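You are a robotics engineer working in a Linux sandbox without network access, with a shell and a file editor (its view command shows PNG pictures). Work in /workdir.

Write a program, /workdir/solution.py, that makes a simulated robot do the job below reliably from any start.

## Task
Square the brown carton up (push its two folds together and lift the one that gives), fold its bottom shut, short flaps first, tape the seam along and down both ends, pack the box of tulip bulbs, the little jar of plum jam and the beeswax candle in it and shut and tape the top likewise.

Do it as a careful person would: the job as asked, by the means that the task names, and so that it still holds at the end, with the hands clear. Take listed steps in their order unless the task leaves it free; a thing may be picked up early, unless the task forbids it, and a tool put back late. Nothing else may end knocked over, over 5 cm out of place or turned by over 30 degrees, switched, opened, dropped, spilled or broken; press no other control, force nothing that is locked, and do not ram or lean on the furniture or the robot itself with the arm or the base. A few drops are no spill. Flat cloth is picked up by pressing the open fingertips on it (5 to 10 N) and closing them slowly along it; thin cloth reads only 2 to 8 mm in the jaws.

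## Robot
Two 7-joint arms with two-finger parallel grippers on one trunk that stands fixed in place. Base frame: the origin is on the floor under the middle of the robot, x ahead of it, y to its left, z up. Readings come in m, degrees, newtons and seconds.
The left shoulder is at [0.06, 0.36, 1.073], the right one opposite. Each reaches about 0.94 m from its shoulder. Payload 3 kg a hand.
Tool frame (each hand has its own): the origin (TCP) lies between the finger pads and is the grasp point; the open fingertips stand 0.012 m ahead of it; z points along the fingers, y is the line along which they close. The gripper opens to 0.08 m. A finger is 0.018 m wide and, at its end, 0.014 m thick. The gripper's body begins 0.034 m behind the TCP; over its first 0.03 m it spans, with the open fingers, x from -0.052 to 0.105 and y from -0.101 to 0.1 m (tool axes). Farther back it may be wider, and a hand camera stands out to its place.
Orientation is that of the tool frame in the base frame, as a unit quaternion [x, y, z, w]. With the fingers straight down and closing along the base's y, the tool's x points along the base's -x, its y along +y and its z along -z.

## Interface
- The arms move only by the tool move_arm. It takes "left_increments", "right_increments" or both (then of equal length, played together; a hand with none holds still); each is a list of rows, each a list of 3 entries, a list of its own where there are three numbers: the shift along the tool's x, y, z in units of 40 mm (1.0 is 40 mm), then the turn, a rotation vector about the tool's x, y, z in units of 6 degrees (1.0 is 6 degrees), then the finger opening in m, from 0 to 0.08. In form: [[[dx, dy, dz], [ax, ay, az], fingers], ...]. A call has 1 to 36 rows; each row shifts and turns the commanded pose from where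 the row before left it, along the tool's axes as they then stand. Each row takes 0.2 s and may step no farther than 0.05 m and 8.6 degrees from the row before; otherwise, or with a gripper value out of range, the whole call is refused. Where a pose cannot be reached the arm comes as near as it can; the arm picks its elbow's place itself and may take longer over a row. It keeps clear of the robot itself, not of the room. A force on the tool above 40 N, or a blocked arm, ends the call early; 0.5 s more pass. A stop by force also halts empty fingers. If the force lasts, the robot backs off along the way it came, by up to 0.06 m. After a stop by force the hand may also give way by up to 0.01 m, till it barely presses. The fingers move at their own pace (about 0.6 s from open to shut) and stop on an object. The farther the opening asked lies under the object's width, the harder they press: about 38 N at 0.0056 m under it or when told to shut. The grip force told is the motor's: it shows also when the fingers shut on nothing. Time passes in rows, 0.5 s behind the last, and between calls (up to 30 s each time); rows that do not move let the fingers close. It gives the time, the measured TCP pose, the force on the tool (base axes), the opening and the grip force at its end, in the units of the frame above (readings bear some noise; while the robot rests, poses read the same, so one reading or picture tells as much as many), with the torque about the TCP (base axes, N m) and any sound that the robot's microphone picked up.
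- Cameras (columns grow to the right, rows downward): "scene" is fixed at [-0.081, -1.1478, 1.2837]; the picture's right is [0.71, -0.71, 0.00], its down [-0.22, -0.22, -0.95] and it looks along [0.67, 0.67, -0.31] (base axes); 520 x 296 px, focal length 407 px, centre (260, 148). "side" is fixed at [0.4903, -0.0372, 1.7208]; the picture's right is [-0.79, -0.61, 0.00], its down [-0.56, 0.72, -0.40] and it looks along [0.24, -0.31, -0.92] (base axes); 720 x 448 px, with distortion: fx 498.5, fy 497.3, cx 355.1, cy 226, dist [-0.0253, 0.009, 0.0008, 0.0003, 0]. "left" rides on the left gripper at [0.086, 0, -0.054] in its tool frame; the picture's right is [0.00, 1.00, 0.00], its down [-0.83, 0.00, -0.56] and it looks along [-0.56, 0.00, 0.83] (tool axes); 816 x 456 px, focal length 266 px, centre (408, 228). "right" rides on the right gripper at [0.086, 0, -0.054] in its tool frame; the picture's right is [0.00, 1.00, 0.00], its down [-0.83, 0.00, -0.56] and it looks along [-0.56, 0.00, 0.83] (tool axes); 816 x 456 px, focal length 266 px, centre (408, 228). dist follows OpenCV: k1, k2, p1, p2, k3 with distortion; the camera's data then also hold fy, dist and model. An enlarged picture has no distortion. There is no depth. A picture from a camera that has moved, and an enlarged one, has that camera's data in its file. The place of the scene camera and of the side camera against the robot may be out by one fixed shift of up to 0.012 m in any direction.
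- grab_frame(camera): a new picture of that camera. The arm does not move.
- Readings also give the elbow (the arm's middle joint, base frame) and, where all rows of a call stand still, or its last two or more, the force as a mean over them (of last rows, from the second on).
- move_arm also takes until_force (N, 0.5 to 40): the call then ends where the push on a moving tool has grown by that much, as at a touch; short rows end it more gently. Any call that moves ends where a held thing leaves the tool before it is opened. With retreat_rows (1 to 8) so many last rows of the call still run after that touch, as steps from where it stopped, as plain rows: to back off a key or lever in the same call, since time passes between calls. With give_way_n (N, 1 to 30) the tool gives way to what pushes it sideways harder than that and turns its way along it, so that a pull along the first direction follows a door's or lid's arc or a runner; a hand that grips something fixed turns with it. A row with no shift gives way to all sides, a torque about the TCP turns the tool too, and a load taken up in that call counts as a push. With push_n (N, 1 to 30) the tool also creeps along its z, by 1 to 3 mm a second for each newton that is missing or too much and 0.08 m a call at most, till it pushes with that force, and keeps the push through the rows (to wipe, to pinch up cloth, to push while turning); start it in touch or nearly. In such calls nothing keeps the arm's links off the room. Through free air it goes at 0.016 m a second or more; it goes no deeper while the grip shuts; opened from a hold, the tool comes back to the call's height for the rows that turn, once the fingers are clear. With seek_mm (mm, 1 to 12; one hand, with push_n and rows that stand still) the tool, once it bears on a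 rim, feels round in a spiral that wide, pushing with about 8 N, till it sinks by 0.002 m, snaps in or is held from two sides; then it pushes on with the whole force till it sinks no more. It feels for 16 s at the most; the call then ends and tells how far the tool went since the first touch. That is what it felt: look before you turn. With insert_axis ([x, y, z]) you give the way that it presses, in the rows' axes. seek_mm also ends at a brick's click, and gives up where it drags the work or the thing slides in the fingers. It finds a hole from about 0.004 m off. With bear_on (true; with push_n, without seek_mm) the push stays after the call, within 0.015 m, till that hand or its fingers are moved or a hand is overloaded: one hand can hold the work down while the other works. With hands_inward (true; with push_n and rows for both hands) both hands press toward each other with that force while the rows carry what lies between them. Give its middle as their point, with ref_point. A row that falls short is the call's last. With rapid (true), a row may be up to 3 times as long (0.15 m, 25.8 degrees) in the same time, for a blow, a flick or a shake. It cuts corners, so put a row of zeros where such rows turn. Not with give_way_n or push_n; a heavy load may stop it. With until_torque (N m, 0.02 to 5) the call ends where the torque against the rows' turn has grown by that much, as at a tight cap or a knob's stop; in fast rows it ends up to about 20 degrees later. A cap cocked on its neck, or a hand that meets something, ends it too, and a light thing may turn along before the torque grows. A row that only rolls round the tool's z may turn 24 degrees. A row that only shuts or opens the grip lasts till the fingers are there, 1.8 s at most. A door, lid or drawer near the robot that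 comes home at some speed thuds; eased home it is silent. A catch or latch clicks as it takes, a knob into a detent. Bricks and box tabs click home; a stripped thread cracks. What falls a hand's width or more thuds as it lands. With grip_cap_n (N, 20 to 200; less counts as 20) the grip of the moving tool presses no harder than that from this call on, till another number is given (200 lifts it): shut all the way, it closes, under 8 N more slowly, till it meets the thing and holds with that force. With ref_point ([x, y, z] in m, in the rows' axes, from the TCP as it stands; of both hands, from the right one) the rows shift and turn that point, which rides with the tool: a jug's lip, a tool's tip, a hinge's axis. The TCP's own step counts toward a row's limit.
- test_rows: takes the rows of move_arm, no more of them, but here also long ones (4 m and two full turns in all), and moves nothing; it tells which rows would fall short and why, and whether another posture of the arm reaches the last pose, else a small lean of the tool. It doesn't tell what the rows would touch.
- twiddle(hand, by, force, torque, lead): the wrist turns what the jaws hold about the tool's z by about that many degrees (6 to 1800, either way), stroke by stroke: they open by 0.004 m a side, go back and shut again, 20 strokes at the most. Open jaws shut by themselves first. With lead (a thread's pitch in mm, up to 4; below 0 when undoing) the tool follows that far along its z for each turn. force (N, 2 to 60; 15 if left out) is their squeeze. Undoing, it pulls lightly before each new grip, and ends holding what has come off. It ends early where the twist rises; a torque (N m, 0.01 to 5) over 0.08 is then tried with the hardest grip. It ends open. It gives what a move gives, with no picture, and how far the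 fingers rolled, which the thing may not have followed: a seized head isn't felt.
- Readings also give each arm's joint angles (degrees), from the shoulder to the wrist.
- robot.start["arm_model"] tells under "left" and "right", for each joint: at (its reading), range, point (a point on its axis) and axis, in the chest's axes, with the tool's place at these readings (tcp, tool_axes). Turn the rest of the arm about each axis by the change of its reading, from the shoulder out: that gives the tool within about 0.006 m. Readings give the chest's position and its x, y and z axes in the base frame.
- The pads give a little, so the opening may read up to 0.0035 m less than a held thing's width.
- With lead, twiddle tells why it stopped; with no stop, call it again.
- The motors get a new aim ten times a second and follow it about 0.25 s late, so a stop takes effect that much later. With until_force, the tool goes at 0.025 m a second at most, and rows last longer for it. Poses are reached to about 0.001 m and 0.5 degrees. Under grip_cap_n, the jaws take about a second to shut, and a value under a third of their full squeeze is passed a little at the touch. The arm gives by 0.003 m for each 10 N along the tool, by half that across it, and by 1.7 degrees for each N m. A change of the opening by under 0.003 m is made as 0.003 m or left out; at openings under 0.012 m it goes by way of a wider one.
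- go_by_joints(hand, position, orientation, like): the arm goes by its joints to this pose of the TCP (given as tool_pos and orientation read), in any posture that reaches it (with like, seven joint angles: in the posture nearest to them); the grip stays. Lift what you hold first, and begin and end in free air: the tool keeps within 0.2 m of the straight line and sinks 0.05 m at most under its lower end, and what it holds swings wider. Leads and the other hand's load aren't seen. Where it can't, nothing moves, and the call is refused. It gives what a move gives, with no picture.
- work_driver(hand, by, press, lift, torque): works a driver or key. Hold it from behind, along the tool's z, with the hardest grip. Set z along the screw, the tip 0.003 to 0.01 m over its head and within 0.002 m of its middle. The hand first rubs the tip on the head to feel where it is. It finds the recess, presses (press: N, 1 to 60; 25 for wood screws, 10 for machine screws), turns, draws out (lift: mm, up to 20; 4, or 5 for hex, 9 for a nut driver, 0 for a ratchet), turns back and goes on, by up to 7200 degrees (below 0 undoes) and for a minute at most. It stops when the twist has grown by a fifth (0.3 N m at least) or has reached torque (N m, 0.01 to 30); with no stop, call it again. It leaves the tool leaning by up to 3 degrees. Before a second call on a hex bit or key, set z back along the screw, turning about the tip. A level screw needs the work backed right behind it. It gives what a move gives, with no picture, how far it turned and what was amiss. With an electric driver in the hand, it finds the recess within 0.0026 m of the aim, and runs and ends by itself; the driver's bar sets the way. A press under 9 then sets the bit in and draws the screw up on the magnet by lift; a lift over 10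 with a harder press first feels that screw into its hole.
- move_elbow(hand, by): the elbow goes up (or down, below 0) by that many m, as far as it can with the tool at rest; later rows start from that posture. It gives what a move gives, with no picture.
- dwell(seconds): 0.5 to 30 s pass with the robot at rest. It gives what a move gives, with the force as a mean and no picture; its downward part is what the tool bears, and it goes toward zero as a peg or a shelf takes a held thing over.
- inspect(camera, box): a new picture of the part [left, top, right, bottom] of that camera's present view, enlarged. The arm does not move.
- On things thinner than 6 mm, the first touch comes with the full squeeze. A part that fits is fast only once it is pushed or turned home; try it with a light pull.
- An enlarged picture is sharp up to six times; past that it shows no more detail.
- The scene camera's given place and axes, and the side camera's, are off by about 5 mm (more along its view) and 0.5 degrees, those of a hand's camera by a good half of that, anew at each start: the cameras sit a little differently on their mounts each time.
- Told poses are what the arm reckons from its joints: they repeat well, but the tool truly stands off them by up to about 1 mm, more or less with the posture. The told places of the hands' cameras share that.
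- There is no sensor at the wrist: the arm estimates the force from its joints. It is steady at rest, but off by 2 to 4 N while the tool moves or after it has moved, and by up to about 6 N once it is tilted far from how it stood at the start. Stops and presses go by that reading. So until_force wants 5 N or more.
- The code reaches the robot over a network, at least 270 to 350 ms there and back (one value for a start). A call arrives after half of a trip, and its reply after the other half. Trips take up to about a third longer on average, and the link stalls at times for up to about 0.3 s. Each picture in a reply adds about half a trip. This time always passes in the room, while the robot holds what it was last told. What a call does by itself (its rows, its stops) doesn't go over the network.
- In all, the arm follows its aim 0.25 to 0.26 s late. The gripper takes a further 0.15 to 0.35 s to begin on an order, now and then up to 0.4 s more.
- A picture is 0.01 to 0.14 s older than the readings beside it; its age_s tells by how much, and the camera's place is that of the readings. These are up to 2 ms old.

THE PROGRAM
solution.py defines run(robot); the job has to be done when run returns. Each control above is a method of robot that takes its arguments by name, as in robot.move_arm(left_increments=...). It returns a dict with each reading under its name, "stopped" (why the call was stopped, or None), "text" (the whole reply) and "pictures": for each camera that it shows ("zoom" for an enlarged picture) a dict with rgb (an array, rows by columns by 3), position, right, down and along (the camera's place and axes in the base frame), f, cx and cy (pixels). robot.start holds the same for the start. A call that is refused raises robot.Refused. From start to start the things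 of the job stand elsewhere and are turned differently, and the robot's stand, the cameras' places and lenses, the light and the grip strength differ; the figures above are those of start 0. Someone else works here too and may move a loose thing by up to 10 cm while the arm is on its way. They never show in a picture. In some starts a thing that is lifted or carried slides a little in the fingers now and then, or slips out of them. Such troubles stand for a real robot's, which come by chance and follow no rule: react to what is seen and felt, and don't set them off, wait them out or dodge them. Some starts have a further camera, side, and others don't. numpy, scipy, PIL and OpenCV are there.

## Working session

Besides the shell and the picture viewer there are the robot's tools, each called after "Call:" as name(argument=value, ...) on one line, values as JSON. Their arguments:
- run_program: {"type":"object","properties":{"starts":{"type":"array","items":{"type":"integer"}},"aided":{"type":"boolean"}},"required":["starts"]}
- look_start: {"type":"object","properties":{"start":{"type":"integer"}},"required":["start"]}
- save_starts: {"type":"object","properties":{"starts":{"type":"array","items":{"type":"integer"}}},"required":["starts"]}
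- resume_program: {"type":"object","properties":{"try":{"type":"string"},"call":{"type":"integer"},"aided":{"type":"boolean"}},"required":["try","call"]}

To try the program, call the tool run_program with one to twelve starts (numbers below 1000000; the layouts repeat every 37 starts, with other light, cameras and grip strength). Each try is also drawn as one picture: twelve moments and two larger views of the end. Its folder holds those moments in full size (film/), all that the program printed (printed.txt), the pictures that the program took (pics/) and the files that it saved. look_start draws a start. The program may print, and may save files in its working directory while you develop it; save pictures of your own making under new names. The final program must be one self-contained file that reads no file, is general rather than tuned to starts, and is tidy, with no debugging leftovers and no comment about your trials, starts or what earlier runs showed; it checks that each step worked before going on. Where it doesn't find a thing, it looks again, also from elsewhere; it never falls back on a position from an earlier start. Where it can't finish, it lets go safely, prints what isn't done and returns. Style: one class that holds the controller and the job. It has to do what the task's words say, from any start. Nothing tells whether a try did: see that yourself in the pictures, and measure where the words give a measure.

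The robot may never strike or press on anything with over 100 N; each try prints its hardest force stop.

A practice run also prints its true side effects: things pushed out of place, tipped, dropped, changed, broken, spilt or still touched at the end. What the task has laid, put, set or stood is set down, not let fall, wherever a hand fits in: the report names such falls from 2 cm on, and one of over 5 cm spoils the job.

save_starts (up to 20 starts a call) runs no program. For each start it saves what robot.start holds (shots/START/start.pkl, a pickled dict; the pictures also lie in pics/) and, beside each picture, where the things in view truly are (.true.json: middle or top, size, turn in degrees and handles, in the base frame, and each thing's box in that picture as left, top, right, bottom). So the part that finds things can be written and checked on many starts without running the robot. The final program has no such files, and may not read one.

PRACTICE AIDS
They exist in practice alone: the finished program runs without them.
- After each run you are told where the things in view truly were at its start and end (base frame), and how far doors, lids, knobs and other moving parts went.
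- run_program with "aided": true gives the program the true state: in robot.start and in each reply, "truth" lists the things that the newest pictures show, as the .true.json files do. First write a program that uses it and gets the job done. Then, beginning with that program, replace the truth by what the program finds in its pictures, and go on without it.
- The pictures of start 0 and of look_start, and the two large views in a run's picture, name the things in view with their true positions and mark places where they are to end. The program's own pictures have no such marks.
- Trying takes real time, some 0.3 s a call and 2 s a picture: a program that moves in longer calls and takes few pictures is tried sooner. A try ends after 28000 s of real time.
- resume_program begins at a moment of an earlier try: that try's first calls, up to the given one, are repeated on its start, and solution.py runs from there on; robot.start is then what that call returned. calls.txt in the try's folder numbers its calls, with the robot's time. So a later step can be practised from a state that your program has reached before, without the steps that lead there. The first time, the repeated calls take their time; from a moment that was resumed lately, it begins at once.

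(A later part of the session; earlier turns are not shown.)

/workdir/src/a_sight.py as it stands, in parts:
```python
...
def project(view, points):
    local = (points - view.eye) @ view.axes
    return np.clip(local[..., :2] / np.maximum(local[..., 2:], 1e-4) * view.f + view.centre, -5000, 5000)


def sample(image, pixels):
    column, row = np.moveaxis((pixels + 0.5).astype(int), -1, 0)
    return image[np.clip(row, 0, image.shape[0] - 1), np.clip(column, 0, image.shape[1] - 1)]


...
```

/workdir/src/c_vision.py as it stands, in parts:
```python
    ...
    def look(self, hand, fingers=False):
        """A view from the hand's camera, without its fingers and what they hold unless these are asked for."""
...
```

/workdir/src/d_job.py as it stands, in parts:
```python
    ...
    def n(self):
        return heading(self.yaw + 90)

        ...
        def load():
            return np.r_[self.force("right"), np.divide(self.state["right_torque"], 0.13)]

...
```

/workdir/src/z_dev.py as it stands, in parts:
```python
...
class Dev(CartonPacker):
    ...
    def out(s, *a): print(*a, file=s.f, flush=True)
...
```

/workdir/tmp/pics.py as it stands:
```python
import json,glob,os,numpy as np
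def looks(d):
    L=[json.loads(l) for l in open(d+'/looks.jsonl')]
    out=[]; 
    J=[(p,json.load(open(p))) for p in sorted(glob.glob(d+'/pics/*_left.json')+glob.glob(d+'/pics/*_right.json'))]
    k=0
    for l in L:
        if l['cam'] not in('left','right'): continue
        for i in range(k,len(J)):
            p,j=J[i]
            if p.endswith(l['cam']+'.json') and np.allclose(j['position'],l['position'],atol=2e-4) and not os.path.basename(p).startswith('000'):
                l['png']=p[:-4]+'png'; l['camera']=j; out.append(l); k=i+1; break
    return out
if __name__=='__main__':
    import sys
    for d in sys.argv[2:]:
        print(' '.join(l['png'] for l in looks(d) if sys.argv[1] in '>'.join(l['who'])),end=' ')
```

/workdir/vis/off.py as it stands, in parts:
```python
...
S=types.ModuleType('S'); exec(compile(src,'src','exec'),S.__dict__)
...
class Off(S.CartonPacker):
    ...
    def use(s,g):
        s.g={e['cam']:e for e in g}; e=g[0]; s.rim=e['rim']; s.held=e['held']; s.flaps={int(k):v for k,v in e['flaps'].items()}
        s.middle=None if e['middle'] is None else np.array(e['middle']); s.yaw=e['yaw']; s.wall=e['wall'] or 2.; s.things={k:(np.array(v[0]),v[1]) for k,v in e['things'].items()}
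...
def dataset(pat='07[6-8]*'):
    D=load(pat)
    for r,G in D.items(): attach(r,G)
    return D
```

Call:
run_program(starts=[33,34,35,36,46,47,48,57,58,59], aided=true)

```text
start 33: the program ran to its end; ended at 1084 s after 423 calls; force stops 0; side effects: none; picture: runs/091_start33/film.png
truly, at the start (base frame, m): brown carton middle [0.683, -0.242, 0.772], turned -78.0 degrees; box of tulip bulbs middle [0.619, -0.041, 0.791], turned 53.0 degrees; brown carton inside top [0.642, -0.251, 0.843], turned -78.0 degrees; little jar of plum jam middle [0.726, -0.545, 0.804], turned -86.0 degrees; beeswax candle middle [0.729, -0.027, 0.797], turned -73.0 degrees; brown carton back bottom flap middle [0.631, -0.397, 0.781], turned to 0.0 degrees (shut 90.0, open 0.0); brown carton right bottom flap middle [0.641, -0.426, 0.774], turned to -0.0 degrees (shut 90.0, open 0.0); brown carton front bottom flap middle [0.601, -0.26, 0.772], turned to 0.0 degrees (shut 90.0, open 0.0); brown carton left bottom flap middle [0.598, -0.23, 0.778], turned to 0.0 degrees (shut 90.0, open 0.0); brown carton back wall middle [0.713, -0.379, 0.781], turned to 178.0 degrees (shut 90.0, open 0.0); brown carton right wall middle [0.719, -0.409, 0.774], turned to 2.0 degrees (shut 90.0, open 0.0); light swift arm middle [0.602, -0.475, 0.679], turned -90.0 degrees
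truly, at the end (base frame, m): brown carton middle [0.615, -0.198, 0.82], turned 165.0 degrees; box of tulip bulbs middle [0.677, -0.134, 0.798], turned -75.0 degrees; brown carton inside top [0.633, -0.128, 0.778], turned 165.0 degrees; little jar of plum jam middle [0.581, -0.081, 0.811], turned 115.0 degrees; beeswax candle middle [0.583, -0.145, 0.804], turned -92.0 degrees; brown carton front top flap middle [0.624, -0.163, 0.868], turned to 90.2 degrees (shut 90.0, open 0.0); light swift arm middle [0.602, -0.475, 0.679], turned -90.0 degrees; teal tape gun middle [0.73, -0.699, 0.799], turned 2.0 degrees; brown carton right top flap middle [0.566, -0.109, 0.864], turned to 89.9 degrees (shut 90.0, open 0.0); brown carton left top flap middle [0.694, -0.145, 0.864], turned to 89.9 degrees (shut 90.0, open 0.0)
truly, parts that move: brown carton back bottom flap turns from 90 (shut) to 0 (open) degrees: 0 at the start, -3.2 to 90.3 on the way, 90 at the end; brown carton right bottom flap turns from 90 (shut) to 0 (open) degrees: -0 at the start, -0 to 131.8 on the way, 89.7 at the end; brown carton front bottom flap turns from 90 (shut) to 0 (open) degrees: 0 at the start, -0.4 to 90.5 on the way, 90 at the end; brown carton left bottom flap turns from 90 (shut) to 0 (open) degrees: 0 at the start, 0 to 131.7 on the way, 89.7 at the end; brown carton back wall turns from 90 (shut) to 0 (open) degrees: 178 at the start, 45 to 178 on the way, 92.8 at the end; brown carton right wall turns from 90 (shut) to 0 (open) degrees: 2 at the start, 2 to 135 on the way, 87.2 at the end; brown carton left wall turns from 90 (shut) to 0 (open) degrees: 2 at the start, 2 to 135 on the way, 87.2 at the end; brown carton left top flap turns from 90 (shut) to 0 (open) degrees: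 0 at the start, -108.1 to 101.4 on the way, 89.9 at the end
Trying to pack the jar of plum jam: stopped in row 5 (right hand): the held thing left the tool; the commanded pose is now the measured one

start 34: the program ran to its end; ended at 1033 s after 395 calls; force stops 0; side effects: none; picture: runs/091_start34/film.png
truly, at the start (base frame, m): brown carton middle [0.74, -0.31, 0.772], turned -92.0 degrees; box of tulip bulbs middle [0.588, -0.075, 0.791], turned 101.0 degrees; brown carton inside top [0.698, -0.308, 0.843], turned -92.0 degrees; little jar of plum jam middle [0.676, -0.574, 0.804], turned -75.0 degrees; beeswax candle middle [0.727, -0.082, 0.797], turned -64.0 degrees; brown carton back bottom flap middle [0.651, -0.446, 0.781], turned to 0.0 degrees (shut 90.0, open 0.0); brown carton right bottom flap middle [0.654, -0.476, 0.774], turned to -0.0 degrees (shut 90.0, open 0.0); brown carton front bottom flap middle [0.657, -0.306, 0.772], turned to 0.0 degrees (shut 90.0, open 0.0); brown carton left bottom flap middle [0.662, -0.276, 0.778], turned to 0.0 degrees (shut 90.0, open 0.0); brown carton back wall middle [0.735, -0.449, 0.781], turned to 178.0 degrees (shut 90.0, open 0.0); light swift arm middle [0.602, -0.525, 0.679], turned -90.0 degrees; brown carton left wall middle [0.742, -0.279, 0.778], turned to 2.0 degrees (shut 90.0, open 0.0); arm rest board middle [0.635, -0.525, 0.66], turned 180.0 degrees; brown carton back top flap middle [0.819, -0.453, 0.781], turned to 0.0 degrees (shut 90.0, open 0.0)
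truly, at the end (base frame, m): brown carton middle [0.614, -0.202, 0.82], turned 164.0 degrees; box of tulip bulbs middle [0.677, -0.141, 0.798], turned 101.0 degrees; brown carton inside top [0.634, -0.133, 0.778], turned 164.0 degrees; little jar of plum jam middle [0.582, -0.087, 0.811], turned 95.0 degrees; beeswax candle middle [0.58, -0.148, 0.804], turned 93.0 degrees; brown carton front top flap middle [0.624, -0.168, 0.868], turned to 90.2 degrees (shut 90.0, open 0.0); light swift arm middle [0.602, -0.525, 0.679], turned -90.0 degrees; brown carton left top flap middle [0.694, -0.152, 0.864], turned to 89.9 degrees (shut 90.0, open 0.0); brown carton right top flap middle [0.568, -0.112, 0.864], turned to 89.9 degrees (shut 90.0, open 0.0)
truly, parts that move: brown carton back bottom flap turns from 90 (shut) to 0 (open) degrees: 0 at the start, -3.5 to 90.3 on the way, 90 at the end; brown carton right bottom flap turns from 90 (shut) to 0 (open) degrees: -0 at the start, -0 to 130.7 on the way, 89.7 at the end; brown carton front bottom flap turns from 90 (shut) to 0 (open) degrees: 0 at the start, -0.2 to 90.4 on the way, 90 at the end; brown carton left bottom flap turns from 90 (shut) to 0 (open) degrees: 0 at the start, 0 to 134.2 on the way, 89.7 at the end; brown carton back wall turns from 90 (shut) to 0 (open) degrees: 178 at the start, 45 to 178 on the way, 92.7 at the end; brown carton left wall turns from 90 (shut) to 0 (open) degrees: 2 at the start, 2 to 135 on the way, 87.3 at the end; brown carton back top flap turns from 90 (shut) to 0 (open) degrees: 0 at the start, -110.8 to 90.3 on the way, 90.2 at the end; brown carton left top flap turns from 90 (shut) to 0 (open) degrees: 0 at the start, -109.3 to 102.3 on the way, 89.9 at the end

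start 35: the program ran to its end; ended at 1024 s after 407 calls; force stops 0; side effects: none; picture: runs/091_start35/film.png
truly, at the start (base frame, m): brown carton middle [0.742, -0.225, 0.772], turned -84.0 degrees; box of tulip bulbs middle [0.607, -0.033, 0.791], turned -131.0 degrees; brown carton inside top [0.7, -0.229, 0.843], turned -84.0 degrees; little jar of plum jam middle [0.676, -0.53, 0.804], turned -95.0 degrees; beeswax candle middle [0.715, -0.07, 0.797], turned -63.0 degrees; brown carton left bottom flap middle [0.66, -0.202, 0.778], turned to 0.0 degrees (shut 90.0, open 0.0); brown carton left wall middle [0.739, -0.195, 0.778], turned to 2.0 degrees (shut 90.0, open 0.0); brown carton front bottom flap middle [0.659, -0.233, 0.772], turned to 0.0 degrees (shut 90.0, open 0.0); brown carton left top flap middle [0.819, -0.187, 0.778], turned to 0.0 degrees (shut 90.0, open 0.0); brown carton front top flap middle [0.826, -0.217, 0.772], turned to 0.0 degrees (shut 90.0, open 0.0); brown carton back bottom flap middle [0.672, -0.372, 0.781], turned to 0.0 degrees (shut 90.0, open 0.0); checked napkin middle [0.969, 0.066, 0.807], its own corners [[1.05, -0.029, 0.783], [0.895, 0.105, 0.775], [1.008, 0.147, 0.775], [1.03, 0.123, 0.775]], 23% lying open
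truly, at the end (base frame, m): brown carton middle [0.614, -0.197, 0.82], turned 166.0 degrees; box of tulip bulbs middle [0.677, -0.133, 0.798], turned -76.0 degrees; brown carton inside top [0.631, -0.128, 0.778], turned 166.0 degrees; little jar of plum jam middle [0.58, -0.082, 0.811], turned 43.0 degrees; beeswax candle middle [0.577, -0.143, 0.804], turned 37.0 degrees; brown carton front top flap middle [0.623, -0.163, 0.868], turned to 90.2 degrees (shut 90.0, open 0.0); teal tape gun middle [0.732, -0.672, 0.799], turned -7.0 degrees; brown carton left top flap middle [0.692, -0.145, 0.864], turned to 89.9 degrees (shut 90.0, open 0.0); brown carton right top flap middle [0.564, -0.109, 0.864], turned to 89.9 degrees (shut 90.0, open 0.0)
truly, parts that move: brown carton left bottom flap turns from 90 (shut) to 0 (open) degrees: 0 at the start, 0 to 131.4 on the way, 89.7 at the end; brown carton left wall turns from 90 (shut) to 0 (open) degrees: 2 at the start, 2 to 135 on the way, 87.2 at the end; brown carton front bottom flap turns from 90 (shut) to 0 (open) degrees: 0 at the start, -0.3 to 90.4 on the way, 90 at the end; brown carton left top flap turns from 90 (shut) to 0 (open) degrees: 0 at the start, -108 to 103.1 on the way, 89.9 at the end; brown carton front top flap turns from 90 (shut) to 0 (open) degrees: 0 at the start, -112.5 to 90.4 on the way, 90.2 at the end; brown carton back bottom flap turns from 90 (shut) to 0 (open) degrees: 0 at the start, -5.1 to 90.3 on the way, 90 at the end; brown carton back wall turns from 90 (shut) to 0 (open) degrees: 178 at the start, 45 to 178 on the way, 92.8 at the end; brown carton back top flap turns from 90 (shut) to 0 (open) degrees: 0 at the start, -111.9 to 90.3 on the way, 90.2 at the end

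start 36: the program ran to its end; ended at 1028 s after 395 calls; force stops 0; side effects: none; picture: runs/091_start36/film.png
truly, at the start (base frame, m): brown carton middle [0.641, -0.25, 0.772], turned -89.0 degrees; box of tulip bulbs middle [0.622, -0.013, 0.791], turned -66.0 degrees; brown carton inside top [0.598, -0.25, 0.843], turned -89.0 degrees; little jar of plum jam middle [0.688, -0.534, 0.804], turned -117.0 degrees; beeswax candle middle [0.72, -0.045, 0.797], turned -97.0 degrees; brown carton back bottom flap middle [0.559, -0.391, 0.781], turned to 0.0 degrees (shut 90.0, open 0.0); brown carton right bottom flap middle [0.563, -0.421, 0.774], turned to -0.0 degrees (shut 90.0, open 0.0); brown carton front bottom flap middle [0.557, -0.251, 0.772], turned to 0.0 degrees (shut 90.0, open 0.0); brown carton left bottom flap middle [0.56, -0.221, 0.778], turned to 0.0 degrees (shut 90.0, open 0.0); brown carton back wall middle [0.643, -0.39, 0.781], turned to 178.0 degrees (shut 90.0, open 0.0); brown carton right wall middle [0.643, -0.42, 0.774], turned to 2.0 degrees (shut 90.0, open 0.0); brown carton left wall middle [0.64, -0.22, 0.778], turned to 2.0 degrees (shut 90.0, open 0.0); brown carton back top flap middle [0.726, -0.388, 0.781], turned to 0.0 degrees (shut 90.0, open 0.0); brown carton left top flap middle [0.72, -0.218, 0.778], turned to 0.0 degrees (shut 90.0, open 0.0)
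truly, at the end (base frame, m): brown carton middle [0.613, -0.197, 0.82], turned 164.0 degrees; box of tulip bulbs middle [0.675, -0.136, 0.798], turned -76.0 degrees; brown carton inside top [0.632, -0.128, 0.778], turned 164.0 degrees; little jar of plum jam middle [0.581, -0.081, 0.811], turned 24.0 degrees; beeswax candle middle [0.579, -0.144, 0.804], turned -179.0 degrees; brown carton front top flap middle [0.623, -0.163, 0.868], turned to 90.2 degrees (shut 90.0, open 0.0); light swift arm middle [0.602, -0.475, 0.679], turned -90.0 degrees; teal tape gun middle [0.758, -0.666, 0.799], turned 0.0 degrees; brown carton left top flap middle [0.693, -0.146, 0.864], turned to 89.9 degrees (shut 90.0, open 0.0); brown carton right top flap middle [0.566, -0.108, 0.864], turned to 89.9 degrees (shut 90.0, open 0.0)
truly, parts that move: brown carton back bottom flap turns from 90 (shut) to 0 (open) degrees: 0 at the start, -3.8 to 90.3 on the way, 90 at the end; brown carton right bottom flap turns from 90 (shut) to 0 (open) degrees: -0 at the start, -0 to 131.1 on the way, 89.7 at the end; brown carton front bottom flap turns from 90 (shut) to 0 (open) degrees: 0 at the start, -0.2 to 90.4 on the way, 90 at the end; brown carton left bottom flap turns from 90 (shut) to 0 (open) degrees: 0 at the start, 0 to 130 on the way, 89.7 at the end; brown carton back wall turns from 90 (shut) to 0 (open) degrees: 178 at the start, 45 to 178 on the way, 92.5 at the end; brown carton right wall turns from 90 (shut) to 0 (open) degrees: 2 at the start, 2 to 135 on the way, 87.5 at the end; brown carton left wall turns from 90 (shut) to 0 (open) degrees: 2 at the start, 2 to 135 on the way, 87.5 at the end; brown carton back top flap turns from 90 (shut) to 0 (open) degrees: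 0 at the start, -111.4 to 90.3 on the way, 90.2 at the end

start 46: the program ran to its end; ended at 1058 s after 408 calls; force stops 0; side effects: none; picture: runs/091_start46/film.png
truly, at the start (base frame, m): brown carton middle [0.7, -0.274, 0.772], turned -47.0 degrees; box of tulip bulbs middle [0.602, -0.037, 0.791], turned 90.0 degrees; brown carton inside top [0.669, -0.303, 0.843], turned -47.0 degrees; little jar of plum jam middle [0.661, -0.521, 0.804], turned -83.0 degrees; beeswax candle middle [0.74, -0.017, 0.797], turned -112.0 degrees; brown carton left bottom flap middle [0.621, -0.307, 0.778], turned to 0.0 degrees (shut 90.0, open 0.0); brown carton front bottom flap middle [0.639, -0.332, 0.772], turned to 0.0 degrees (shut 90.0, open 0.0); brown carton left wall middle [0.679, -0.252, 0.778], turned to 2.0 degrees (shut 90.0, open 0.0); brown carton back bottom flap middle [0.735, -0.434, 0.781], turned to 0.0 degrees (shut 90.0, open 0.0); brown carton left top flap middle [0.737, -0.198, 0.778], turned to 0.0 degrees (shut 90.0, open 0.0); brown carton right bottom flap middle [0.759, -0.453, 0.774], turned to -0.0 degrees (shut 90.0, open 0.0)
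truly, at the end (base frame, m): brown carton middle [0.616, -0.204, 0.82], turned 162.0 degrees; box of tulip bulbs middle [0.681, -0.144, 0.798], turned 102.0 degrees; brown carton inside top [0.638, -0.136, 0.778], turned 162.0 degrees; little jar of plum jam middle [0.589, -0.089, 0.811], turned 57.0 degrees; beeswax candle middle [0.585, -0.148, 0.804], turned 73.0 degrees; brown carton front top flap middle [0.627, -0.17, 0.868], turned to 90.2 degrees (shut 90.0, open 0.0); brown carton left top flap middle [0.697, -0.156, 0.864], turned to 89.9 degrees (shut 90.0, open 0.0); brown carton right top flap middle [0.572, -0.113, 0.864], turned to 89.9 degrees (shut 90.0, open 0.0)
truly, parts that move: brown carton left bottom flap turns from 90 (shut) to 0 (open) degrees: 0 at the start, 0 to 131.6 on the way, 89.7 at the end; brown carton front bottom flap turns from 90 (shut) to 0 (open) degrees: 0 at the start, 0 to 90.4 on the way, 90 at the end; brown carton left wall turns from 90 (shut) to 0 (open) degrees: 2 at the start, 2 to 135 on the way, 87.3 at the end; brown carton back bottom flap turns from 90 (shut) to 0 (open) degrees: 0 at the start, -2.9 to 90.3 on the way, 90 at the end; brown carton left top flap turns from 90 (shut) to 0 (open) degrees: 0 at the start, -108.5 to 101.2 on the way, 89.9 at the end; brown carton right bottom flap turns from 90 (shut) to 0 (open) degrees: -0 at the start, -0.1 to 132 on the way, 89.7 at the end; brown carton back wall turns from 90 (shut) to 0 (open) degrees: 178 at the start, 45 to 178 on the way, 92.7 at the end; brown carton front top flap turns from 90 (shut) to 0 (open) degrees: 0 at the start, -111.8 to 90.4 on the way, 90.2 at the end

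start 47: the program ran to its end; ended at 1001 s after 405 calls; force stops 0; side effects: none; picture: runs/091_start47/film.png
truly, at the start (base frame, m): brown carton middle [0.728, -0.247, 0.772], turned -77.0 degrees; box of tulip bulbs middle [0.627, -0.031, 0.791], turned -49.0 degrees; brown carton inside top [0.687, -0.257, 0.843], turned -77.0 degrees; little jar of plum jam middle [0.653, -0.547, 0.804], turned -86.0 degrees; beeswax candle middle [0.737, -0.074, 0.797], turned -105.0 degrees; brown carton back bottom flap middle [0.678, -0.403, 0.781], turned to 0.0 degrees (shut 90.0, open 0.0); brown carton front bottom flap middle [0.646, -0.266, 0.772], turned to 0.0 degrees (shut 90.0, open 0.0); brown carton right bottom flap middle [0.689, -0.431, 0.774], turned to -0.0 degrees (shut 90.0, open 0.0); brown carton left bottom flap middle [0.643, -0.236, 0.778], turned to 0.0 degrees (shut 90.0, open 0.0); light swift arm middle [0.602, -0.475, 0.679], turned -90.0 degrees; brown carton left wall middle [0.721, -0.218, 0.778], turned to 2.0 degrees (shut 90.0, open 0.0); brown carton back wall middle [0.76, -0.384, 0.781], turned to 178.0 degrees (shut 90.0, open 0.0); arm rest board middle [0.635, -0.475, 0.66], turned 180.0 degrees
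truly, at the end (base frame, m): brown carton middle [0.616, -0.2, 0.82], turned 163.0 degrees; box of tulip bulbs middle [0.679, -0.138, 0.798], turned 102.0 degrees; brown carton inside top [0.637, -0.131, 0.778], turned 163.0 degrees; little jar of plum jam middle [0.588, -0.084, 0.811], turned 83.0 degrees; beeswax candle middle [0.583, -0.147, 0.804], turned -128.0 degrees; brown carton front top flap middle [0.627, -0.166, 0.868], turned to 90.2 degrees (shut 90.0, open 0.0); light swift arm middle [0.602, -0.475, 0.679], turned -90.0 degrees; teal tape gun middle [0.759, -0.656, 0.799], turned -1.0 degrees; brown carton left top flap middle [0.697, -0.151, 0.864], turned to 89.9 degrees (shut 90.0, open 0.0); brown carton right top flap middle [0.571, -0.11, 0.864], turned to 89.9 degrees (shut 90.0, open 0.0)
truly, parts that move: brown carton back bottom flap turns from 90 (shut) to 0 (open) degrees: 0 at the start, -3.6 to 90.3 on the way, 90 at the end; brown carton front bottom flap turns from 90 (shut) to 0 (open) degrees: 0 at the start, -0.1 to 90.4 on the way, 90 at the end; brown carton right bottom flap turns from 90 (shut) to 0 (open) degrees: -0 at the start, -0 to 131.7 on the way, 89.7 at the end; brown carton left bottom flap turns from 90 (shut) to 0 (open) degrees: 0 at the start, 0 to 129.9 on the way, 89.7 at the end; brown carton left wall turns from 90 (shut) to 0 (open) degrees: 2 at the start, 2 to 135 on the way, 87.4 at the end; brown carton back wall turns from 90 (shut) to 0 (open) degrees: 178 at the start, 45 to 178 on the way, 92.6 at the end; brown carton right wall turns from 90 (shut) to 0 (open) degrees: 2 at the start, 2 to 135 on the way, 87.4 at the end; brown carton left top flap turns from 90 (shut) to 0 (open) degrees: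 0 at the start, -110.1 to 101.9 on the way, 89.9 at the end

start 48: the program ran to its end; ended at 1000 s after 403 calls; force stops 0; side effects: none; picture: runs/091_start48/film.png
truly, at the start (base frame, m): brown carton middle [0.708, -0.273, 0.772], turned -93.0 degrees; box of tulip bulbs middle [0.635, -0.053, 0.791], turned -28.0 degrees; brown carton inside top [0.666, -0.271, 0.843], turned -93.0 degrees; little jar of plum jam middle [0.72, -0.545, 0.804], turned -97.0 degrees; beeswax candle middle [0.732, -0.015, 0.797], turned -87.0 degrees; brown carton back bottom flap middle [0.616, -0.408, 0.781], turned to 0.0 degrees (shut 90.0, open 0.0); brown carton right bottom flap middle [0.619, -0.438, 0.774], turned to -0.0 degrees (shut 90.0, open 0.0); brown carton front bottom flap middle [0.625, -0.268, 0.772], turned to 0.0 degrees (shut 90.0, open 0.0); brown carton left bottom flap middle [0.63, -0.238, 0.778], turned to 0.0 degrees (shut 90.0, open 0.0); brown carton back wall middle [0.7, -0.413, 0.781], turned to 178.0 degrees (shut 90.0, open 0.0); brown carton left wall middle [0.71, -0.243, 0.778], turned to 2.0 degrees (shut 90.0, open 0.0)
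truly, at the end (base frame, m): brown carton middle [0.618, -0.196, 0.82], turned 165.0 degrees; box of tulip bulbs middle [0.682, -0.134, 0.798], turned -76.0 degrees; brown carton inside top [0.637, -0.127, 0.778], turned 165.0 degrees; little jar of plum jam middle [0.587, -0.081, 0.811], turned 20.0 degrees; beeswax candle middle [0.584, -0.145, 0.804], turned 162.0 degrees; brown carton front top flap middle [0.628, -0.162, 0.868], turned to 90.2 degrees (shut 90.0, open 0.0); teal tape gun middle [0.712, -0.669, 0.799], turned -3.0 degrees; brown carton right top flap middle [0.572, -0.108, 0.864], turned to 89.9 degrees (shut 90.0, open 0.0); brown carton left top flap middle [0.699, -0.145, 0.864], turned to 89.9 degrees (shut 90.0, open 0.0)
truly, parts that move: brown carton back bottom flap turns from 90 (shut) to 0 (open) degrees: 0 at the start, -3.5 to 90.3 on the way, 90 at the end; brown carton right bottom flap turns from 90 (shut) to 0 (open) degrees: -0 at the start, -0 to 131.3 on the way, 89.7 at the end; brown carton front bottom flap turns from 90 (shut) to 0 (open) degrees: 0 at the start, -0.3 to 90.5 on the way, 90 at the end; brown carton left bottom flap turns from 90 (shut) to 0 (open) degrees: 0 at the start, 0 to 133.6 on the way, 89.7 at the end; brown carton back wall turns from 90 (shut) to 0 (open) degrees: 178 at the start, 45 to 178 on the way, 91.8 at the end; brown carton left wall turns from 90 (shut) to 0 (open) degrees: 2 at the start, 2 to 135 on the way, 88.2 at the end; brown carton back top flap turns from 90 (shut) to 0 (open) degrees: 0 at the start, -111.9 to 90.3 on the way, 90.2 at the end; brown carton left top flap turns from 90 (shut) to 0 (open) degrees: 0 at the start, -109 to 102.7 on the way, 89.9 at the end

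start 57: the program ran to its end; ended at 993 s after 402 calls; force stops 0; side effects: none; picture: runs/091_start57/film.png
truly, at the start (base frame, m): brown carton middle [0.714, -0.287, 0.772], turned -59.0 degrees; box of tulip bulbs middle [0.614, -0.036, 0.791], turned 52.0 degrees; brown carton inside top [0.678, -0.309, 0.843], turned -59.0 degrees; little jar of plum jam middle [0.681, -0.541, 0.804], turned -93.0 degrees; beeswax candle middle [0.735, -0.047, 0.797], turned -108.0 degrees; brown carton front bottom flap middle [0.642, -0.33, 0.772], turned to 0.0 degrees (shut 90.0, open 0.0); brown carton left bottom flap middle [0.63, -0.302, 0.778], turned to 0.0 degrees (shut 90.0, open 0.0); brown carton back bottom flap middle [0.715, -0.45, 0.781], turned to 0.0 degrees (shut 90.0, open 0.0); brown carton right bottom flap middle [0.734, -0.473, 0.774], turned to -0.0 degrees (shut 90.0, open 0.0); brown carton left wall middle [0.698, -0.261, 0.778], turned to 2.0 degrees (shut 90.0, open 0.0); brown carton back wall middle [0.787, -0.406, 0.781], turned to 178.0 degrees (shut 90.0, open 0.0); arm rest board middle [0.635, -0.475, 0.66], turned 180.0 degrees; brown carton left top flap middle [0.767, -0.219, 0.778], turned to 0.0 degrees (shut 90.0, open 0.0)
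truly, at the end (base frame, m): brown carton middle [0.614, -0.197, 0.82], turned 163.0 degrees; box of tulip bulbs middle [0.677, -0.137, 0.798], turned 103.0 degrees; brown carton inside top [0.635, -0.128, 0.778], turned 163.0 degrees; little jar of plum jam middle [0.585, -0.081, 0.811], turned 76.0 degrees; beeswax candle middle [0.58, -0.142, 0.804], turned -130.0 degrees; brown carton front top flap middle [0.624, -0.163, 0.868], turned to 90.2 degrees (shut 90.0, open 0.0); brown carton left top flap middle [0.695, -0.148, 0.864], turned to 89.9 degrees (shut 90.0, open 0.0); brown carton right top flap middle [0.569, -0.107, 0.864], turned to 89.9 degrees (shut 90.0, open 0.0)
truly, parts that move: brown carton front bottom flap turns from 90 (shut) to 0 (open) degrees: 0 at the start, -0.2 to 90.4 on the way, 90 at the end; brown carton left bottom flap turns from 90 (shut) to 0 (open) degrees: 0 at the start, 0 to 130.6 on the way, 89.7 at the end; brown carton back bottom flap turns from 90 (shut) to 0 (open) degrees: 0 at the start, -3.4 to 90.3 on the way, 90 at the end; brown carton right bottom flap turns from 90 (shut) to 0 (open) degrees: -0 at the start, -0 to 131.3 on the way, 89.7 at the end; brown carton left wall turns from 90 (shut) to 0 (open) degrees: 2 at the start, 2 to 135 on the way, 87.2 at the end; brown carton back wall turns from 90 (shut) to 0 (open) degrees: 178 at the start, 45 to 178 on the way, 92.8 at the end; brown carton left top flap turns from 90 (shut) to 0 (open) degrees: 0 at the start, -109.2 to 101.3 on the way, 89.9 at the end; brown carton front top flap turns from 90 (shut) to 0 (open) degrees: 0 at the start, -112 to 90.4 on the way, 90.2 at the end

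start 58: the program ran to its end; ended at 1033 s after 412 calls; force stops 0; side effects: none; picture: runs/091_start58/film.png
truly, at the start (base frame, m): brown carton middle [0.69, -0.23, 0.772], turned -90.0 degrees; box of tulip bulbs middle [0.603, 0.015, 0.791], turned -121.0 degrees; brown carton inside top [0.648, -0.23, 0.843], turned -90.0 degrees; little jar of plum jam middle [0.69, -0.545, 0.804], turned -90.0 degrees; beeswax candle middle [0.73, -0.05, 0.797], turned -90.0 degrees; brown carton back bottom flap middle [0.607, -0.37, 0.781], turned to 0.0 degrees (shut 90.0, open 0.0); brown carton right bottom flap middle [0.611, -0.4, 0.774], turned to -0.0 degrees (shut 90.0, open 0.0); brown carton front bottom flap middle [0.607, -0.23, 0.772], turned to 0.0 degrees (shut 90.0, open 0.0); brown carton back wall middle [0.69, -0.37, 0.781], turned to 178.0 degrees (shut 90.0, open 0.0); brown carton left bottom flap middle [0.611, -0.2, 0.778], turned to 0.0 degrees (shut 90.0, open 0.0); brown carton right wall middle [0.69, -0.4, 0.774], turned to 2.0 degrees (shut 90.0, open 0.0); brown carton left wall middle [0.69, -0.2, 0.778], turned to 2.0 degrees (shut 90.0, open 0.0)
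truly, at the end (base frame, m): brown carton middle [0.616, -0.205, 0.82], turned 162.0 degrees; box of tulip bulbs middle [0.681, -0.148, 0.798], turned -79.0 degrees; brown carton inside top [0.637, -0.137, 0.778], turned 162.0 degrees; little jar of plum jam middle [0.589, -0.092, 0.811], turned 49.0 degrees; beeswax candle middle [0.585, -0.152, 0.804], turned 151.0 degrees; brown carton front top flap middle [0.626, -0.171, 0.868], turned to 90.2 degrees (shut 90.0, open 0.0); teal tape gun middle [0.731, -0.675, 0.799], turned 0.0 degrees; brown carton left top flap middle [0.697, -0.158, 0.864], turned to 89.9 degrees (shut 90.0, open 0.0); brown carton right top flap middle [0.572, -0.115, 0.864], turned to 89.9 degrees (shut 90.0, open 0.0)
truly, parts that move: brown carton back bottom flap turns from 90 (shut) to 0 (open) degrees: 0 at the start, -3.7 to 90.3 on the way, 90 at the end; brown carton right bottom flap turns from 90 (shut) to 0 (open) degrees: -0 at the start, -0 to 131.9 on the way, 89.7 at the end; brown carton front bottom flap turns from 90 (shut) to 0 (open) degrees: 0 at the start, -0.4 to 90.5 on the way, 90 at the end; brown carton back wall turns from 90 (shut) to 0 (open) degrees: 178 at the start, 45 to 178 on the way, 92.5 at the end; brown carton left bottom flap turns from 90 (shut) to 0 (open) degrees: 0 at the start, 0 to 134.1 on the way, 89.7 at the end; brown carton right wall turns from 90 (shut) to 0 (open) degrees: 2 at the start, 2 to 135 on the way, 87.5 at the end; brown carton left wall turns from 90 (shut) to 0 (open) degrees: 2 at the start, 2 to 135 on the way, 87.5 at the end; brown carton back top flap turns from 90 (shut) to 0 (open) degrees: 0 at the start, -111.2 to 90.3 on the way, 90.2 at the end

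start 59: the program ran to its end; ended at 985 s after 402 calls; force stops 0; side effects: none; picture: runs/091_start59/film.png
truly, at the start (base frame, m): brown carton middle [0.683, -0.243, 0.772], turned -75.0 degrees; box of tulip bulbs middle [0.602, -0.079, 0.791], turned 14.0 degrees; brown carton inside top [0.643, -0.254, 0.843], turned -75.0 degrees; little jar of plum jam middle [0.676, -0.541, 0.804], turned -85.0 degrees; beeswax candle middle [0.715, -0.053, 0.797], turned -81.0 degrees; brown carton back bottom flap middle [0.639, -0.4, 0.781], turned to 0.0 degrees (shut 90.0, open 0.0); brown carton right bottom flap middle [0.651, -0.428, 0.774], turned to -0.0 degrees (shut 90.0, open 0.0); brown carton back wall middle [0.72, -0.378, 0.781], turned to 178.0 degrees (shut 90.0, open 0.0); brown carton front bottom flap middle [0.603, -0.265, 0.772], turned to 0.0 degrees (shut 90.0, open 0.0); brown carton left bottom flap middle [0.598, -0.235, 0.778], turned to 0.0 degrees (shut 90.0, open 0.0); brown carton left wall middle [0.676, -0.214, 0.778], turned to 2.0 degrees (shut 90.0, open 0.0); brown carton back top flap middle [0.801, -0.356, 0.781], turned to 0.0 degrees (shut 90.0, open 0.0); brown carton right top flap middle [0.805, -0.386, 0.774], turned to -0.0 degrees (shut 90.0, open 0.0)
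truly, at the end (base frame, m): brown carton middle [0.616, -0.2, 0.82], turned 164.0 degrees; box of tulip bulbs middle [0.679, -0.138, 0.798], turned 103.0 degrees; brown carton inside top [0.636, -0.132, 0.778], turned 164.0 degrees; little jar of plum jam middle [0.587, -0.087, 0.811], turned 85.0 degrees; beeswax candle middle [0.585, -0.149, 0.804], turned -104.0 degrees; brown carton front top flap middle [0.626, -0.166, 0.868], turned to 90.2 degrees (shut 90.0, open 0.0); brown carton left top flap middle [0.696, -0.151, 0.864], turned to 89.9 degrees (shut 90.0, open 0.0); brown carton right top flap middle [0.57, -0.11, 0.864], turned to 89.9 degrees (shut 90.0, open 0.0); teal tape gun middle [0.758, -0.681, 0.799], turned 5.0 degrees
truly, parts that move: brown carton back bottom flap turns from 90 (shut) to 0 (open) degrees: 0 at the start, -3.2 to 90.3 on the way, 90 at the end; brown carton right bottom flap turns from 90 (shut) to 0 (open) degrees: -0 at the start, -0 to 129.1 on the way, 89.7 at the end; brown carton back wall turns from 90 (shut) to 0 (open) degrees: 178 at the start, 45 to 178 on the way, 92.7 at the end; brown carton front bottom flap turns from 90 (shut) to 0 (open) degrees: 0 at the start, -0.1 to 90.5 on the way, 90 at the end; brown carton left bottom flap turns from 90 (shut) to 0 (open) degrees: 0 at the start, 0 to 135.2 on the way, 89.7 at the end; brown carton left wall turns from 90 (shut) to 0 (open) degrees: 2 at the start, 2 to 135 on the way, 87.3 at the end; brown carton back top flap turns from 90 (shut) to 0 (open) degrees: 0 at the start, -112.6 to 90.3 on the way, 90.2 at the end; brown carton right top flap turns from 90 (shut) to 0 (open) degrees: -0 at the start, -111.3 to 98.6 on the way, 89.9 at the end
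```

```bash
cd /workdir && cat mont.py; cat > tapepics.py <<'E'
import sys,glob,re,json
from PIL import Image
# the program's own close looks at the two ends after each taping
rows=[]
for d in sorted(sum([glob.glob('runs/'+p) for p in sys.argv[2:]],[])):
    P=sorted(glob.glob(d+'/pics/*_right.json'),key=lambda f:int(f.split('/')[-1].split('_')[0])); got=[]
    for f in P:
        c=json.load(open(f)); p=c['position']
        if abs(abs(p[0]-0.633)-0.215)<0.03 and abs(p[1]+0.135)<0.12 and abs(c['along'][2]+0.83)<0.02 and (abs(p[2]-1.091)<0.008 or abs(p[2]-1.022)<0.008): got.append(f[:-5]+'.png')
    print(d,len(got)); rows.append(got)
W,H=330,260
im=Image.new('RGB',(W*4,H*len(rows)))
for r,got in enumerate(rows):
    for k,f in enumerate(got[-4:]): im.paste(Image.open(f).crop((243,30,573,290)),(k*W,r*H))
im.save(sys.argv[1])
E
python3 tapepics.py tmp/v.png 091_start33 091_start46 091_start57 091_start59
```

```text
import sys
from PIL import Image, ImageDraw
def mont(files, out, cols=2, w=720):
    ims=[]
    for f in files:
        im=Image.open(f).convert('RGB'); h=int(im.height*w/im.width); im=im.resize((w,h),Image.LANCZOS)
        ImageDraw.Draw(im).text((3,3),f.split('/')[-1],fill=(255,255,0)); ims.append(im)
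    rows=[ims[i:i+cols] for i in range(0,len(ims),cols)]
    H=sum(max(i.height for i in r) for r in rows)
    M=Image.new('RGB',(w*cols,H)); y=0
    for r in rows:
        for j,i in enumerate(r): M.paste(i,(j*w,y))
        y+=max(i.height for i in r)
    M.save(out)
if __name__=='__main__':
    mont(sys.argv[4:],sys.argv[1],int(sys.argv[2]),int(sys.argv[3]))
runs/091_start33 4
runs/091_start46 4
runs/091_start57 4
runs/091_start59 4
```

View /workdir/tmp/v.png

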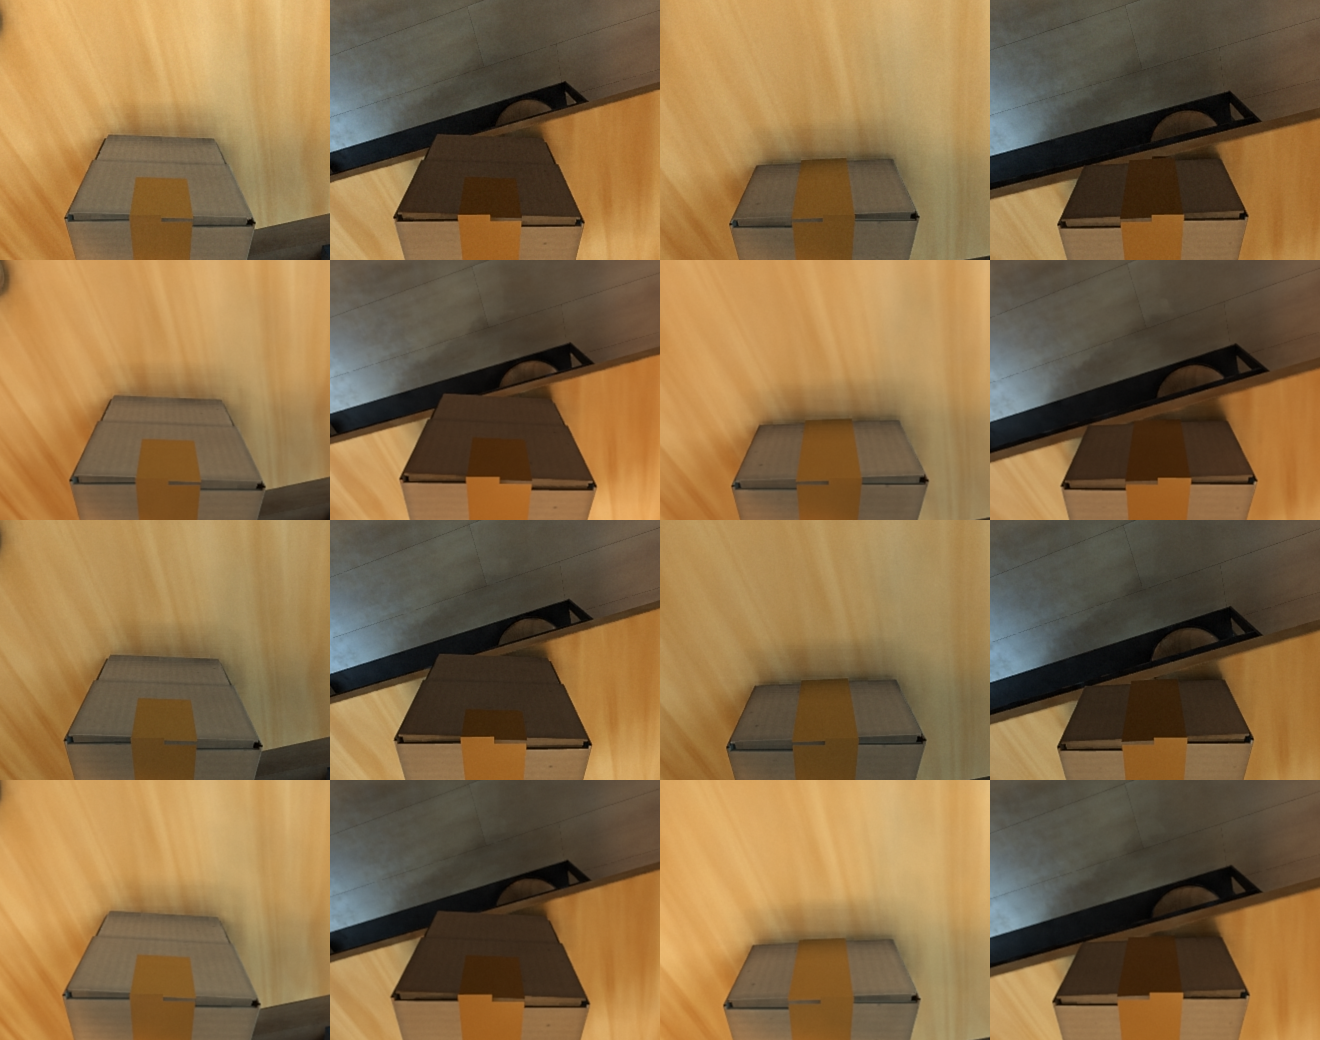

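```bash
cd /workdir && ls runs/*/pics/*zoom*.png 2>/dev/null | head -20; ls pics tmp | head -60 | tr '\n' ' '
```

```text
runs/003_start0/pics/001_zoom.png
runs/003_start0/pics/002_zoom.png
runs/003_start0/pics/003_zoom.png
runs/003_start0/pics/004_zoom.png
runs/003_start0/pics/005_zoom.png
runs/003_start0/pics/006_zoom.png
runs/004_start0/pics/004_zoom.png
runs/005_start0/pics/006_zoom.png
runs/005_start0/pics/009_zoom.png
runs/005_start0/pics/013_zoom.png
runs/006_start0/pics/005_zoom.png
runs/006_start0/pics/007_zoom.png
runs/006_start0/pics/009_zoom.png
runs/006_start0/pics/011_zoom.png
runs/006_start0/pics/014_zoom.png
runs/009_start0/pics/047_zoom.png
runs/010_start0/pics/033_zoom.png
runs/010_start0/pics/035_zoom.png
runs/012_start0/pics/046_zoom.png
runs/015_start0/pics/045_zoom.png
pics:  tmp: a.png a.txt b.txt d_job_0.py d_job_1.py kin.py links.py log.txt looks.jsonl m.png m1.png m2.png m3.png pics.py rect.py solution_078.py sub.py t.py t1.py t2.py t3.py tails.py v.png y_probe_drop.py y_probe_old.py y_probe_recover.py y_probe_tip.py 
```

```bash
cd /workdir && python3 mont.py tmp/v.png 3 500 runs/003_start0/pics/00[1-6]_zoom.png; cat tmp/tails.py | head -40
```

```text
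import sys; sys.path.insert(0,'/workdir/tmp')
from pics import *; import cv2
T=[]
for d in sorted(glob.glob('/workdir/runs/%s*'%sys.argv[1])):
    for l in looks(d):
        if 'tape_in_view' in l['who']:
            im=cv2.resize(cv2.imread(l['png'])[140:400,280:540],(160,160),interpolation=cv2.INTER_AREA); cv2.putText(im,'%s %d'%(d.split('start')[1],l['n']),(2,12),0,0.45,(0,255,255),1); T.append(im)
while len(T)%8: T.append(T[0]*0)
cv2.imwrite('/workdir/tmp/m.png',np.vstack([np.hstack(T[i:i+8]) for i in range(0,len(T),8)]))
```

View /workdir/tmp/v.png

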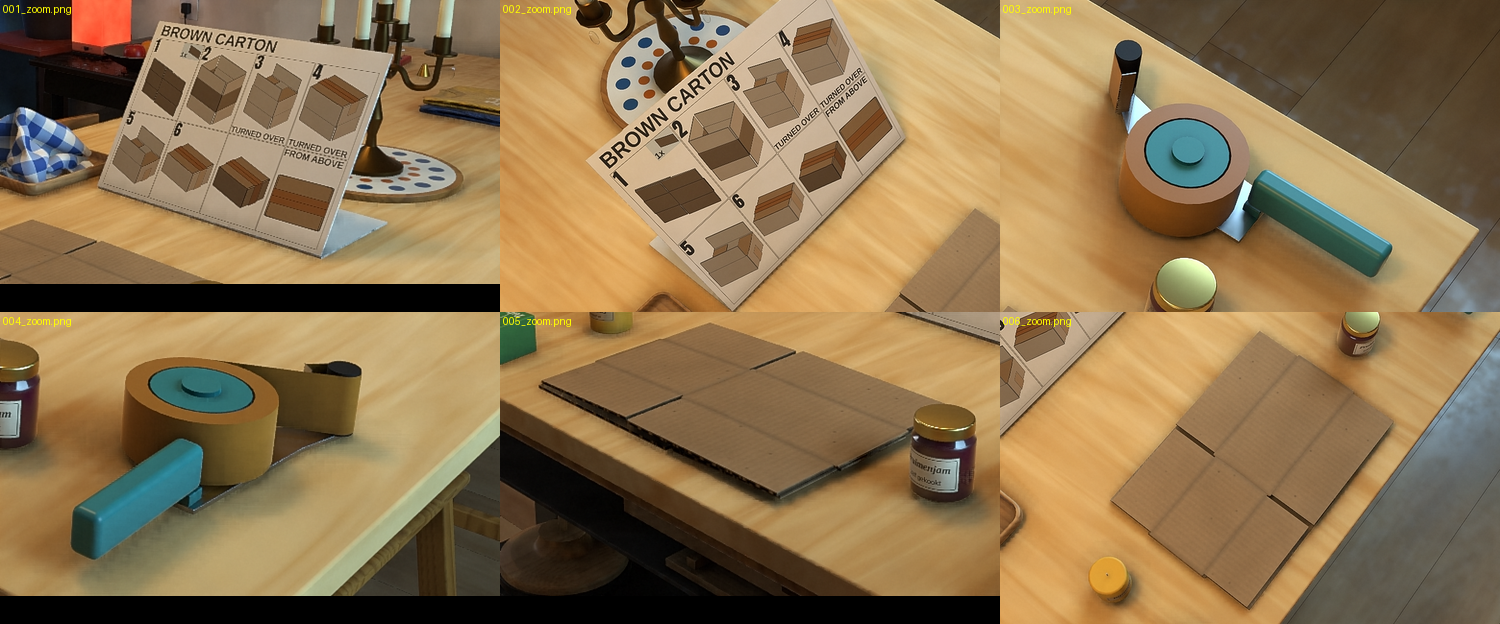

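```bash
cd /workdir/vis && cat > t_tail.py <<'E'
from off import *
import sys
for pat in sys.argv[1:]:
  for run,G in dataset(pat).items():
    o=run
    for g in G:
      for e in g:
        if e['who'][-1]!='taped' or e['cam']!='right': continue
        b=Off(); b.use([e]); b.mount['right']=np.array(e['mount']); v=b.look('right'); out=b.a*np.sign((v.eye-b.middle)@b.a)
        d=np.arange(0,0.09,0.001); n=np.arange(-0.05,0.0501,0.001)
        P=b.middle+out*(S.HALF_A+0.0015)+S.UP*(b.rim+0.002)-d[:,None,None]*S.UP+n[None,:,None]*b.n
        T=S.sample(v.tints,S.project(v,P))[...,1]; T=T-np.median(T[:,np.abs(n)>0.04],axis=1)[:,None]; on=T>0.5*np.median(T[12:25,np.abs(n)<0.01])
        mid=n[on[12:25].mean(0)>.5].mean(); L=[d[10:][~on[10:,np.abs(n-mid-s*0.012)<0.005].any(1)] for s in(-1,1)]
        o+=' | %s%s off%+.0f L%s'%('B' if b.rim>.12 else 'T','far' if out[0]>0 else 'near',mid*1000,'/'.join('%.0f'%(1000*l[0]) if len(l) else '>90' for l in L))
    print(o)
E
OMP_NUM_THREADS=1 python3 t_tail.py '089*' '091*' 2>&1 | cut -c1-170
```

```text
089_start19 | Bfar off+1 L62/62 | Bnear off+0 L65/63 | Tfar off+1 L>90/>90 | Tnear off+0 L>90/>90
089_start25 | Bfar off+0 L61/63 | Bnear off+1 L62/62 | Tfar off-0 L>90/>90 | Tnear off+1 L>90/>90
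089_start27 | Bfar off+0 L60/62 | Bnear off-0 L63/61 | Tfar off+0 L>90/>90 | Tnear off+0 L>90/>90
089_start28 | Bfar off+1 L62/64 | Bnear off-0 L64/62 | Tfar off+1 L>90/>90 | Tnear off-0 L>90/>90
089_start29 | Bfar off-1 L57/59 | Bnear off-2 L60/58 | Tfar off-1 L>90/>90 | Tnear off-2 L>90/>90
089_start30 | Bfar off+1 L61/63 | Bnear off-1 L61/59 | Tfar off+1 L>90/>90 | Tnear off-1 L>90/>90
089_start31 | Bfar off+1 L60/62 | Bnear off+0 L63/61 | Tfar off-0 L>90/>90 | Tnear off+0 L>90/>90
089_start32 | Bfar off+2 L61/64 | Bnear off-0 L64/62 | Tfar off+2 L>90/>90 | Tnear off+0 L>90/>90
091_start33 | Bfar off+1 L61/63 | Bnear off-1 L64/62 | Tfar off+1 L>90/>90 | Tnear off-2 L>90/>90
091_start34 | Bfar off+1 L62/62 | Bnear off-1 L62/62 | Tfar off+1 L>90/>90 | Tnear off-0 L>90/>90
091_start35 | Bfar off+1 L64/65 | Bnear off-0 L62/61 | Tfar off+1 L>90/>90 | Tnear off+2 L>90/>90
091_start36 | Bfar off-0 L60/62 | Bnear off-2 L60/59 | Tfar off-0 L>90/>90 | Tnear off-1 L>90/>90
091_start46 | Bfar off+0 L59/61 | Bnear off-0 L64/62 | Tfar off+0 L>90/>90 | Tnear off-0 L>90/>90
091_start47 | Bfar off+2 L64/66 | Bnear off+1 L63/62 | Tfar off+1 L>90/>90 | Tnear off+2 L>90/>90
091_start48 | Bfar off+3 L64/64 | Bnear off+1 L66/65 | Tfar off+2 L>90/>90 | Tnear off+1 L>90/>90
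091_start57 | Bfar off+1 L61/63 | Bnear off+0 L41/41 | Tfar off+1 L>90/>90 | Tnear off+0 L>90/>90
091_start58 | Bfar off+2 L60/62 | Bnear off+2 L65/64 | Tfar off+2 L>90/>90 | Tnear off+2 L>90/>90
091_start59 | Bfar off+0 L59/62 | Bnear off+0 L62/60 | Tfar off+1 L>90/>90 | Tnear off+0 L>90/>90
```

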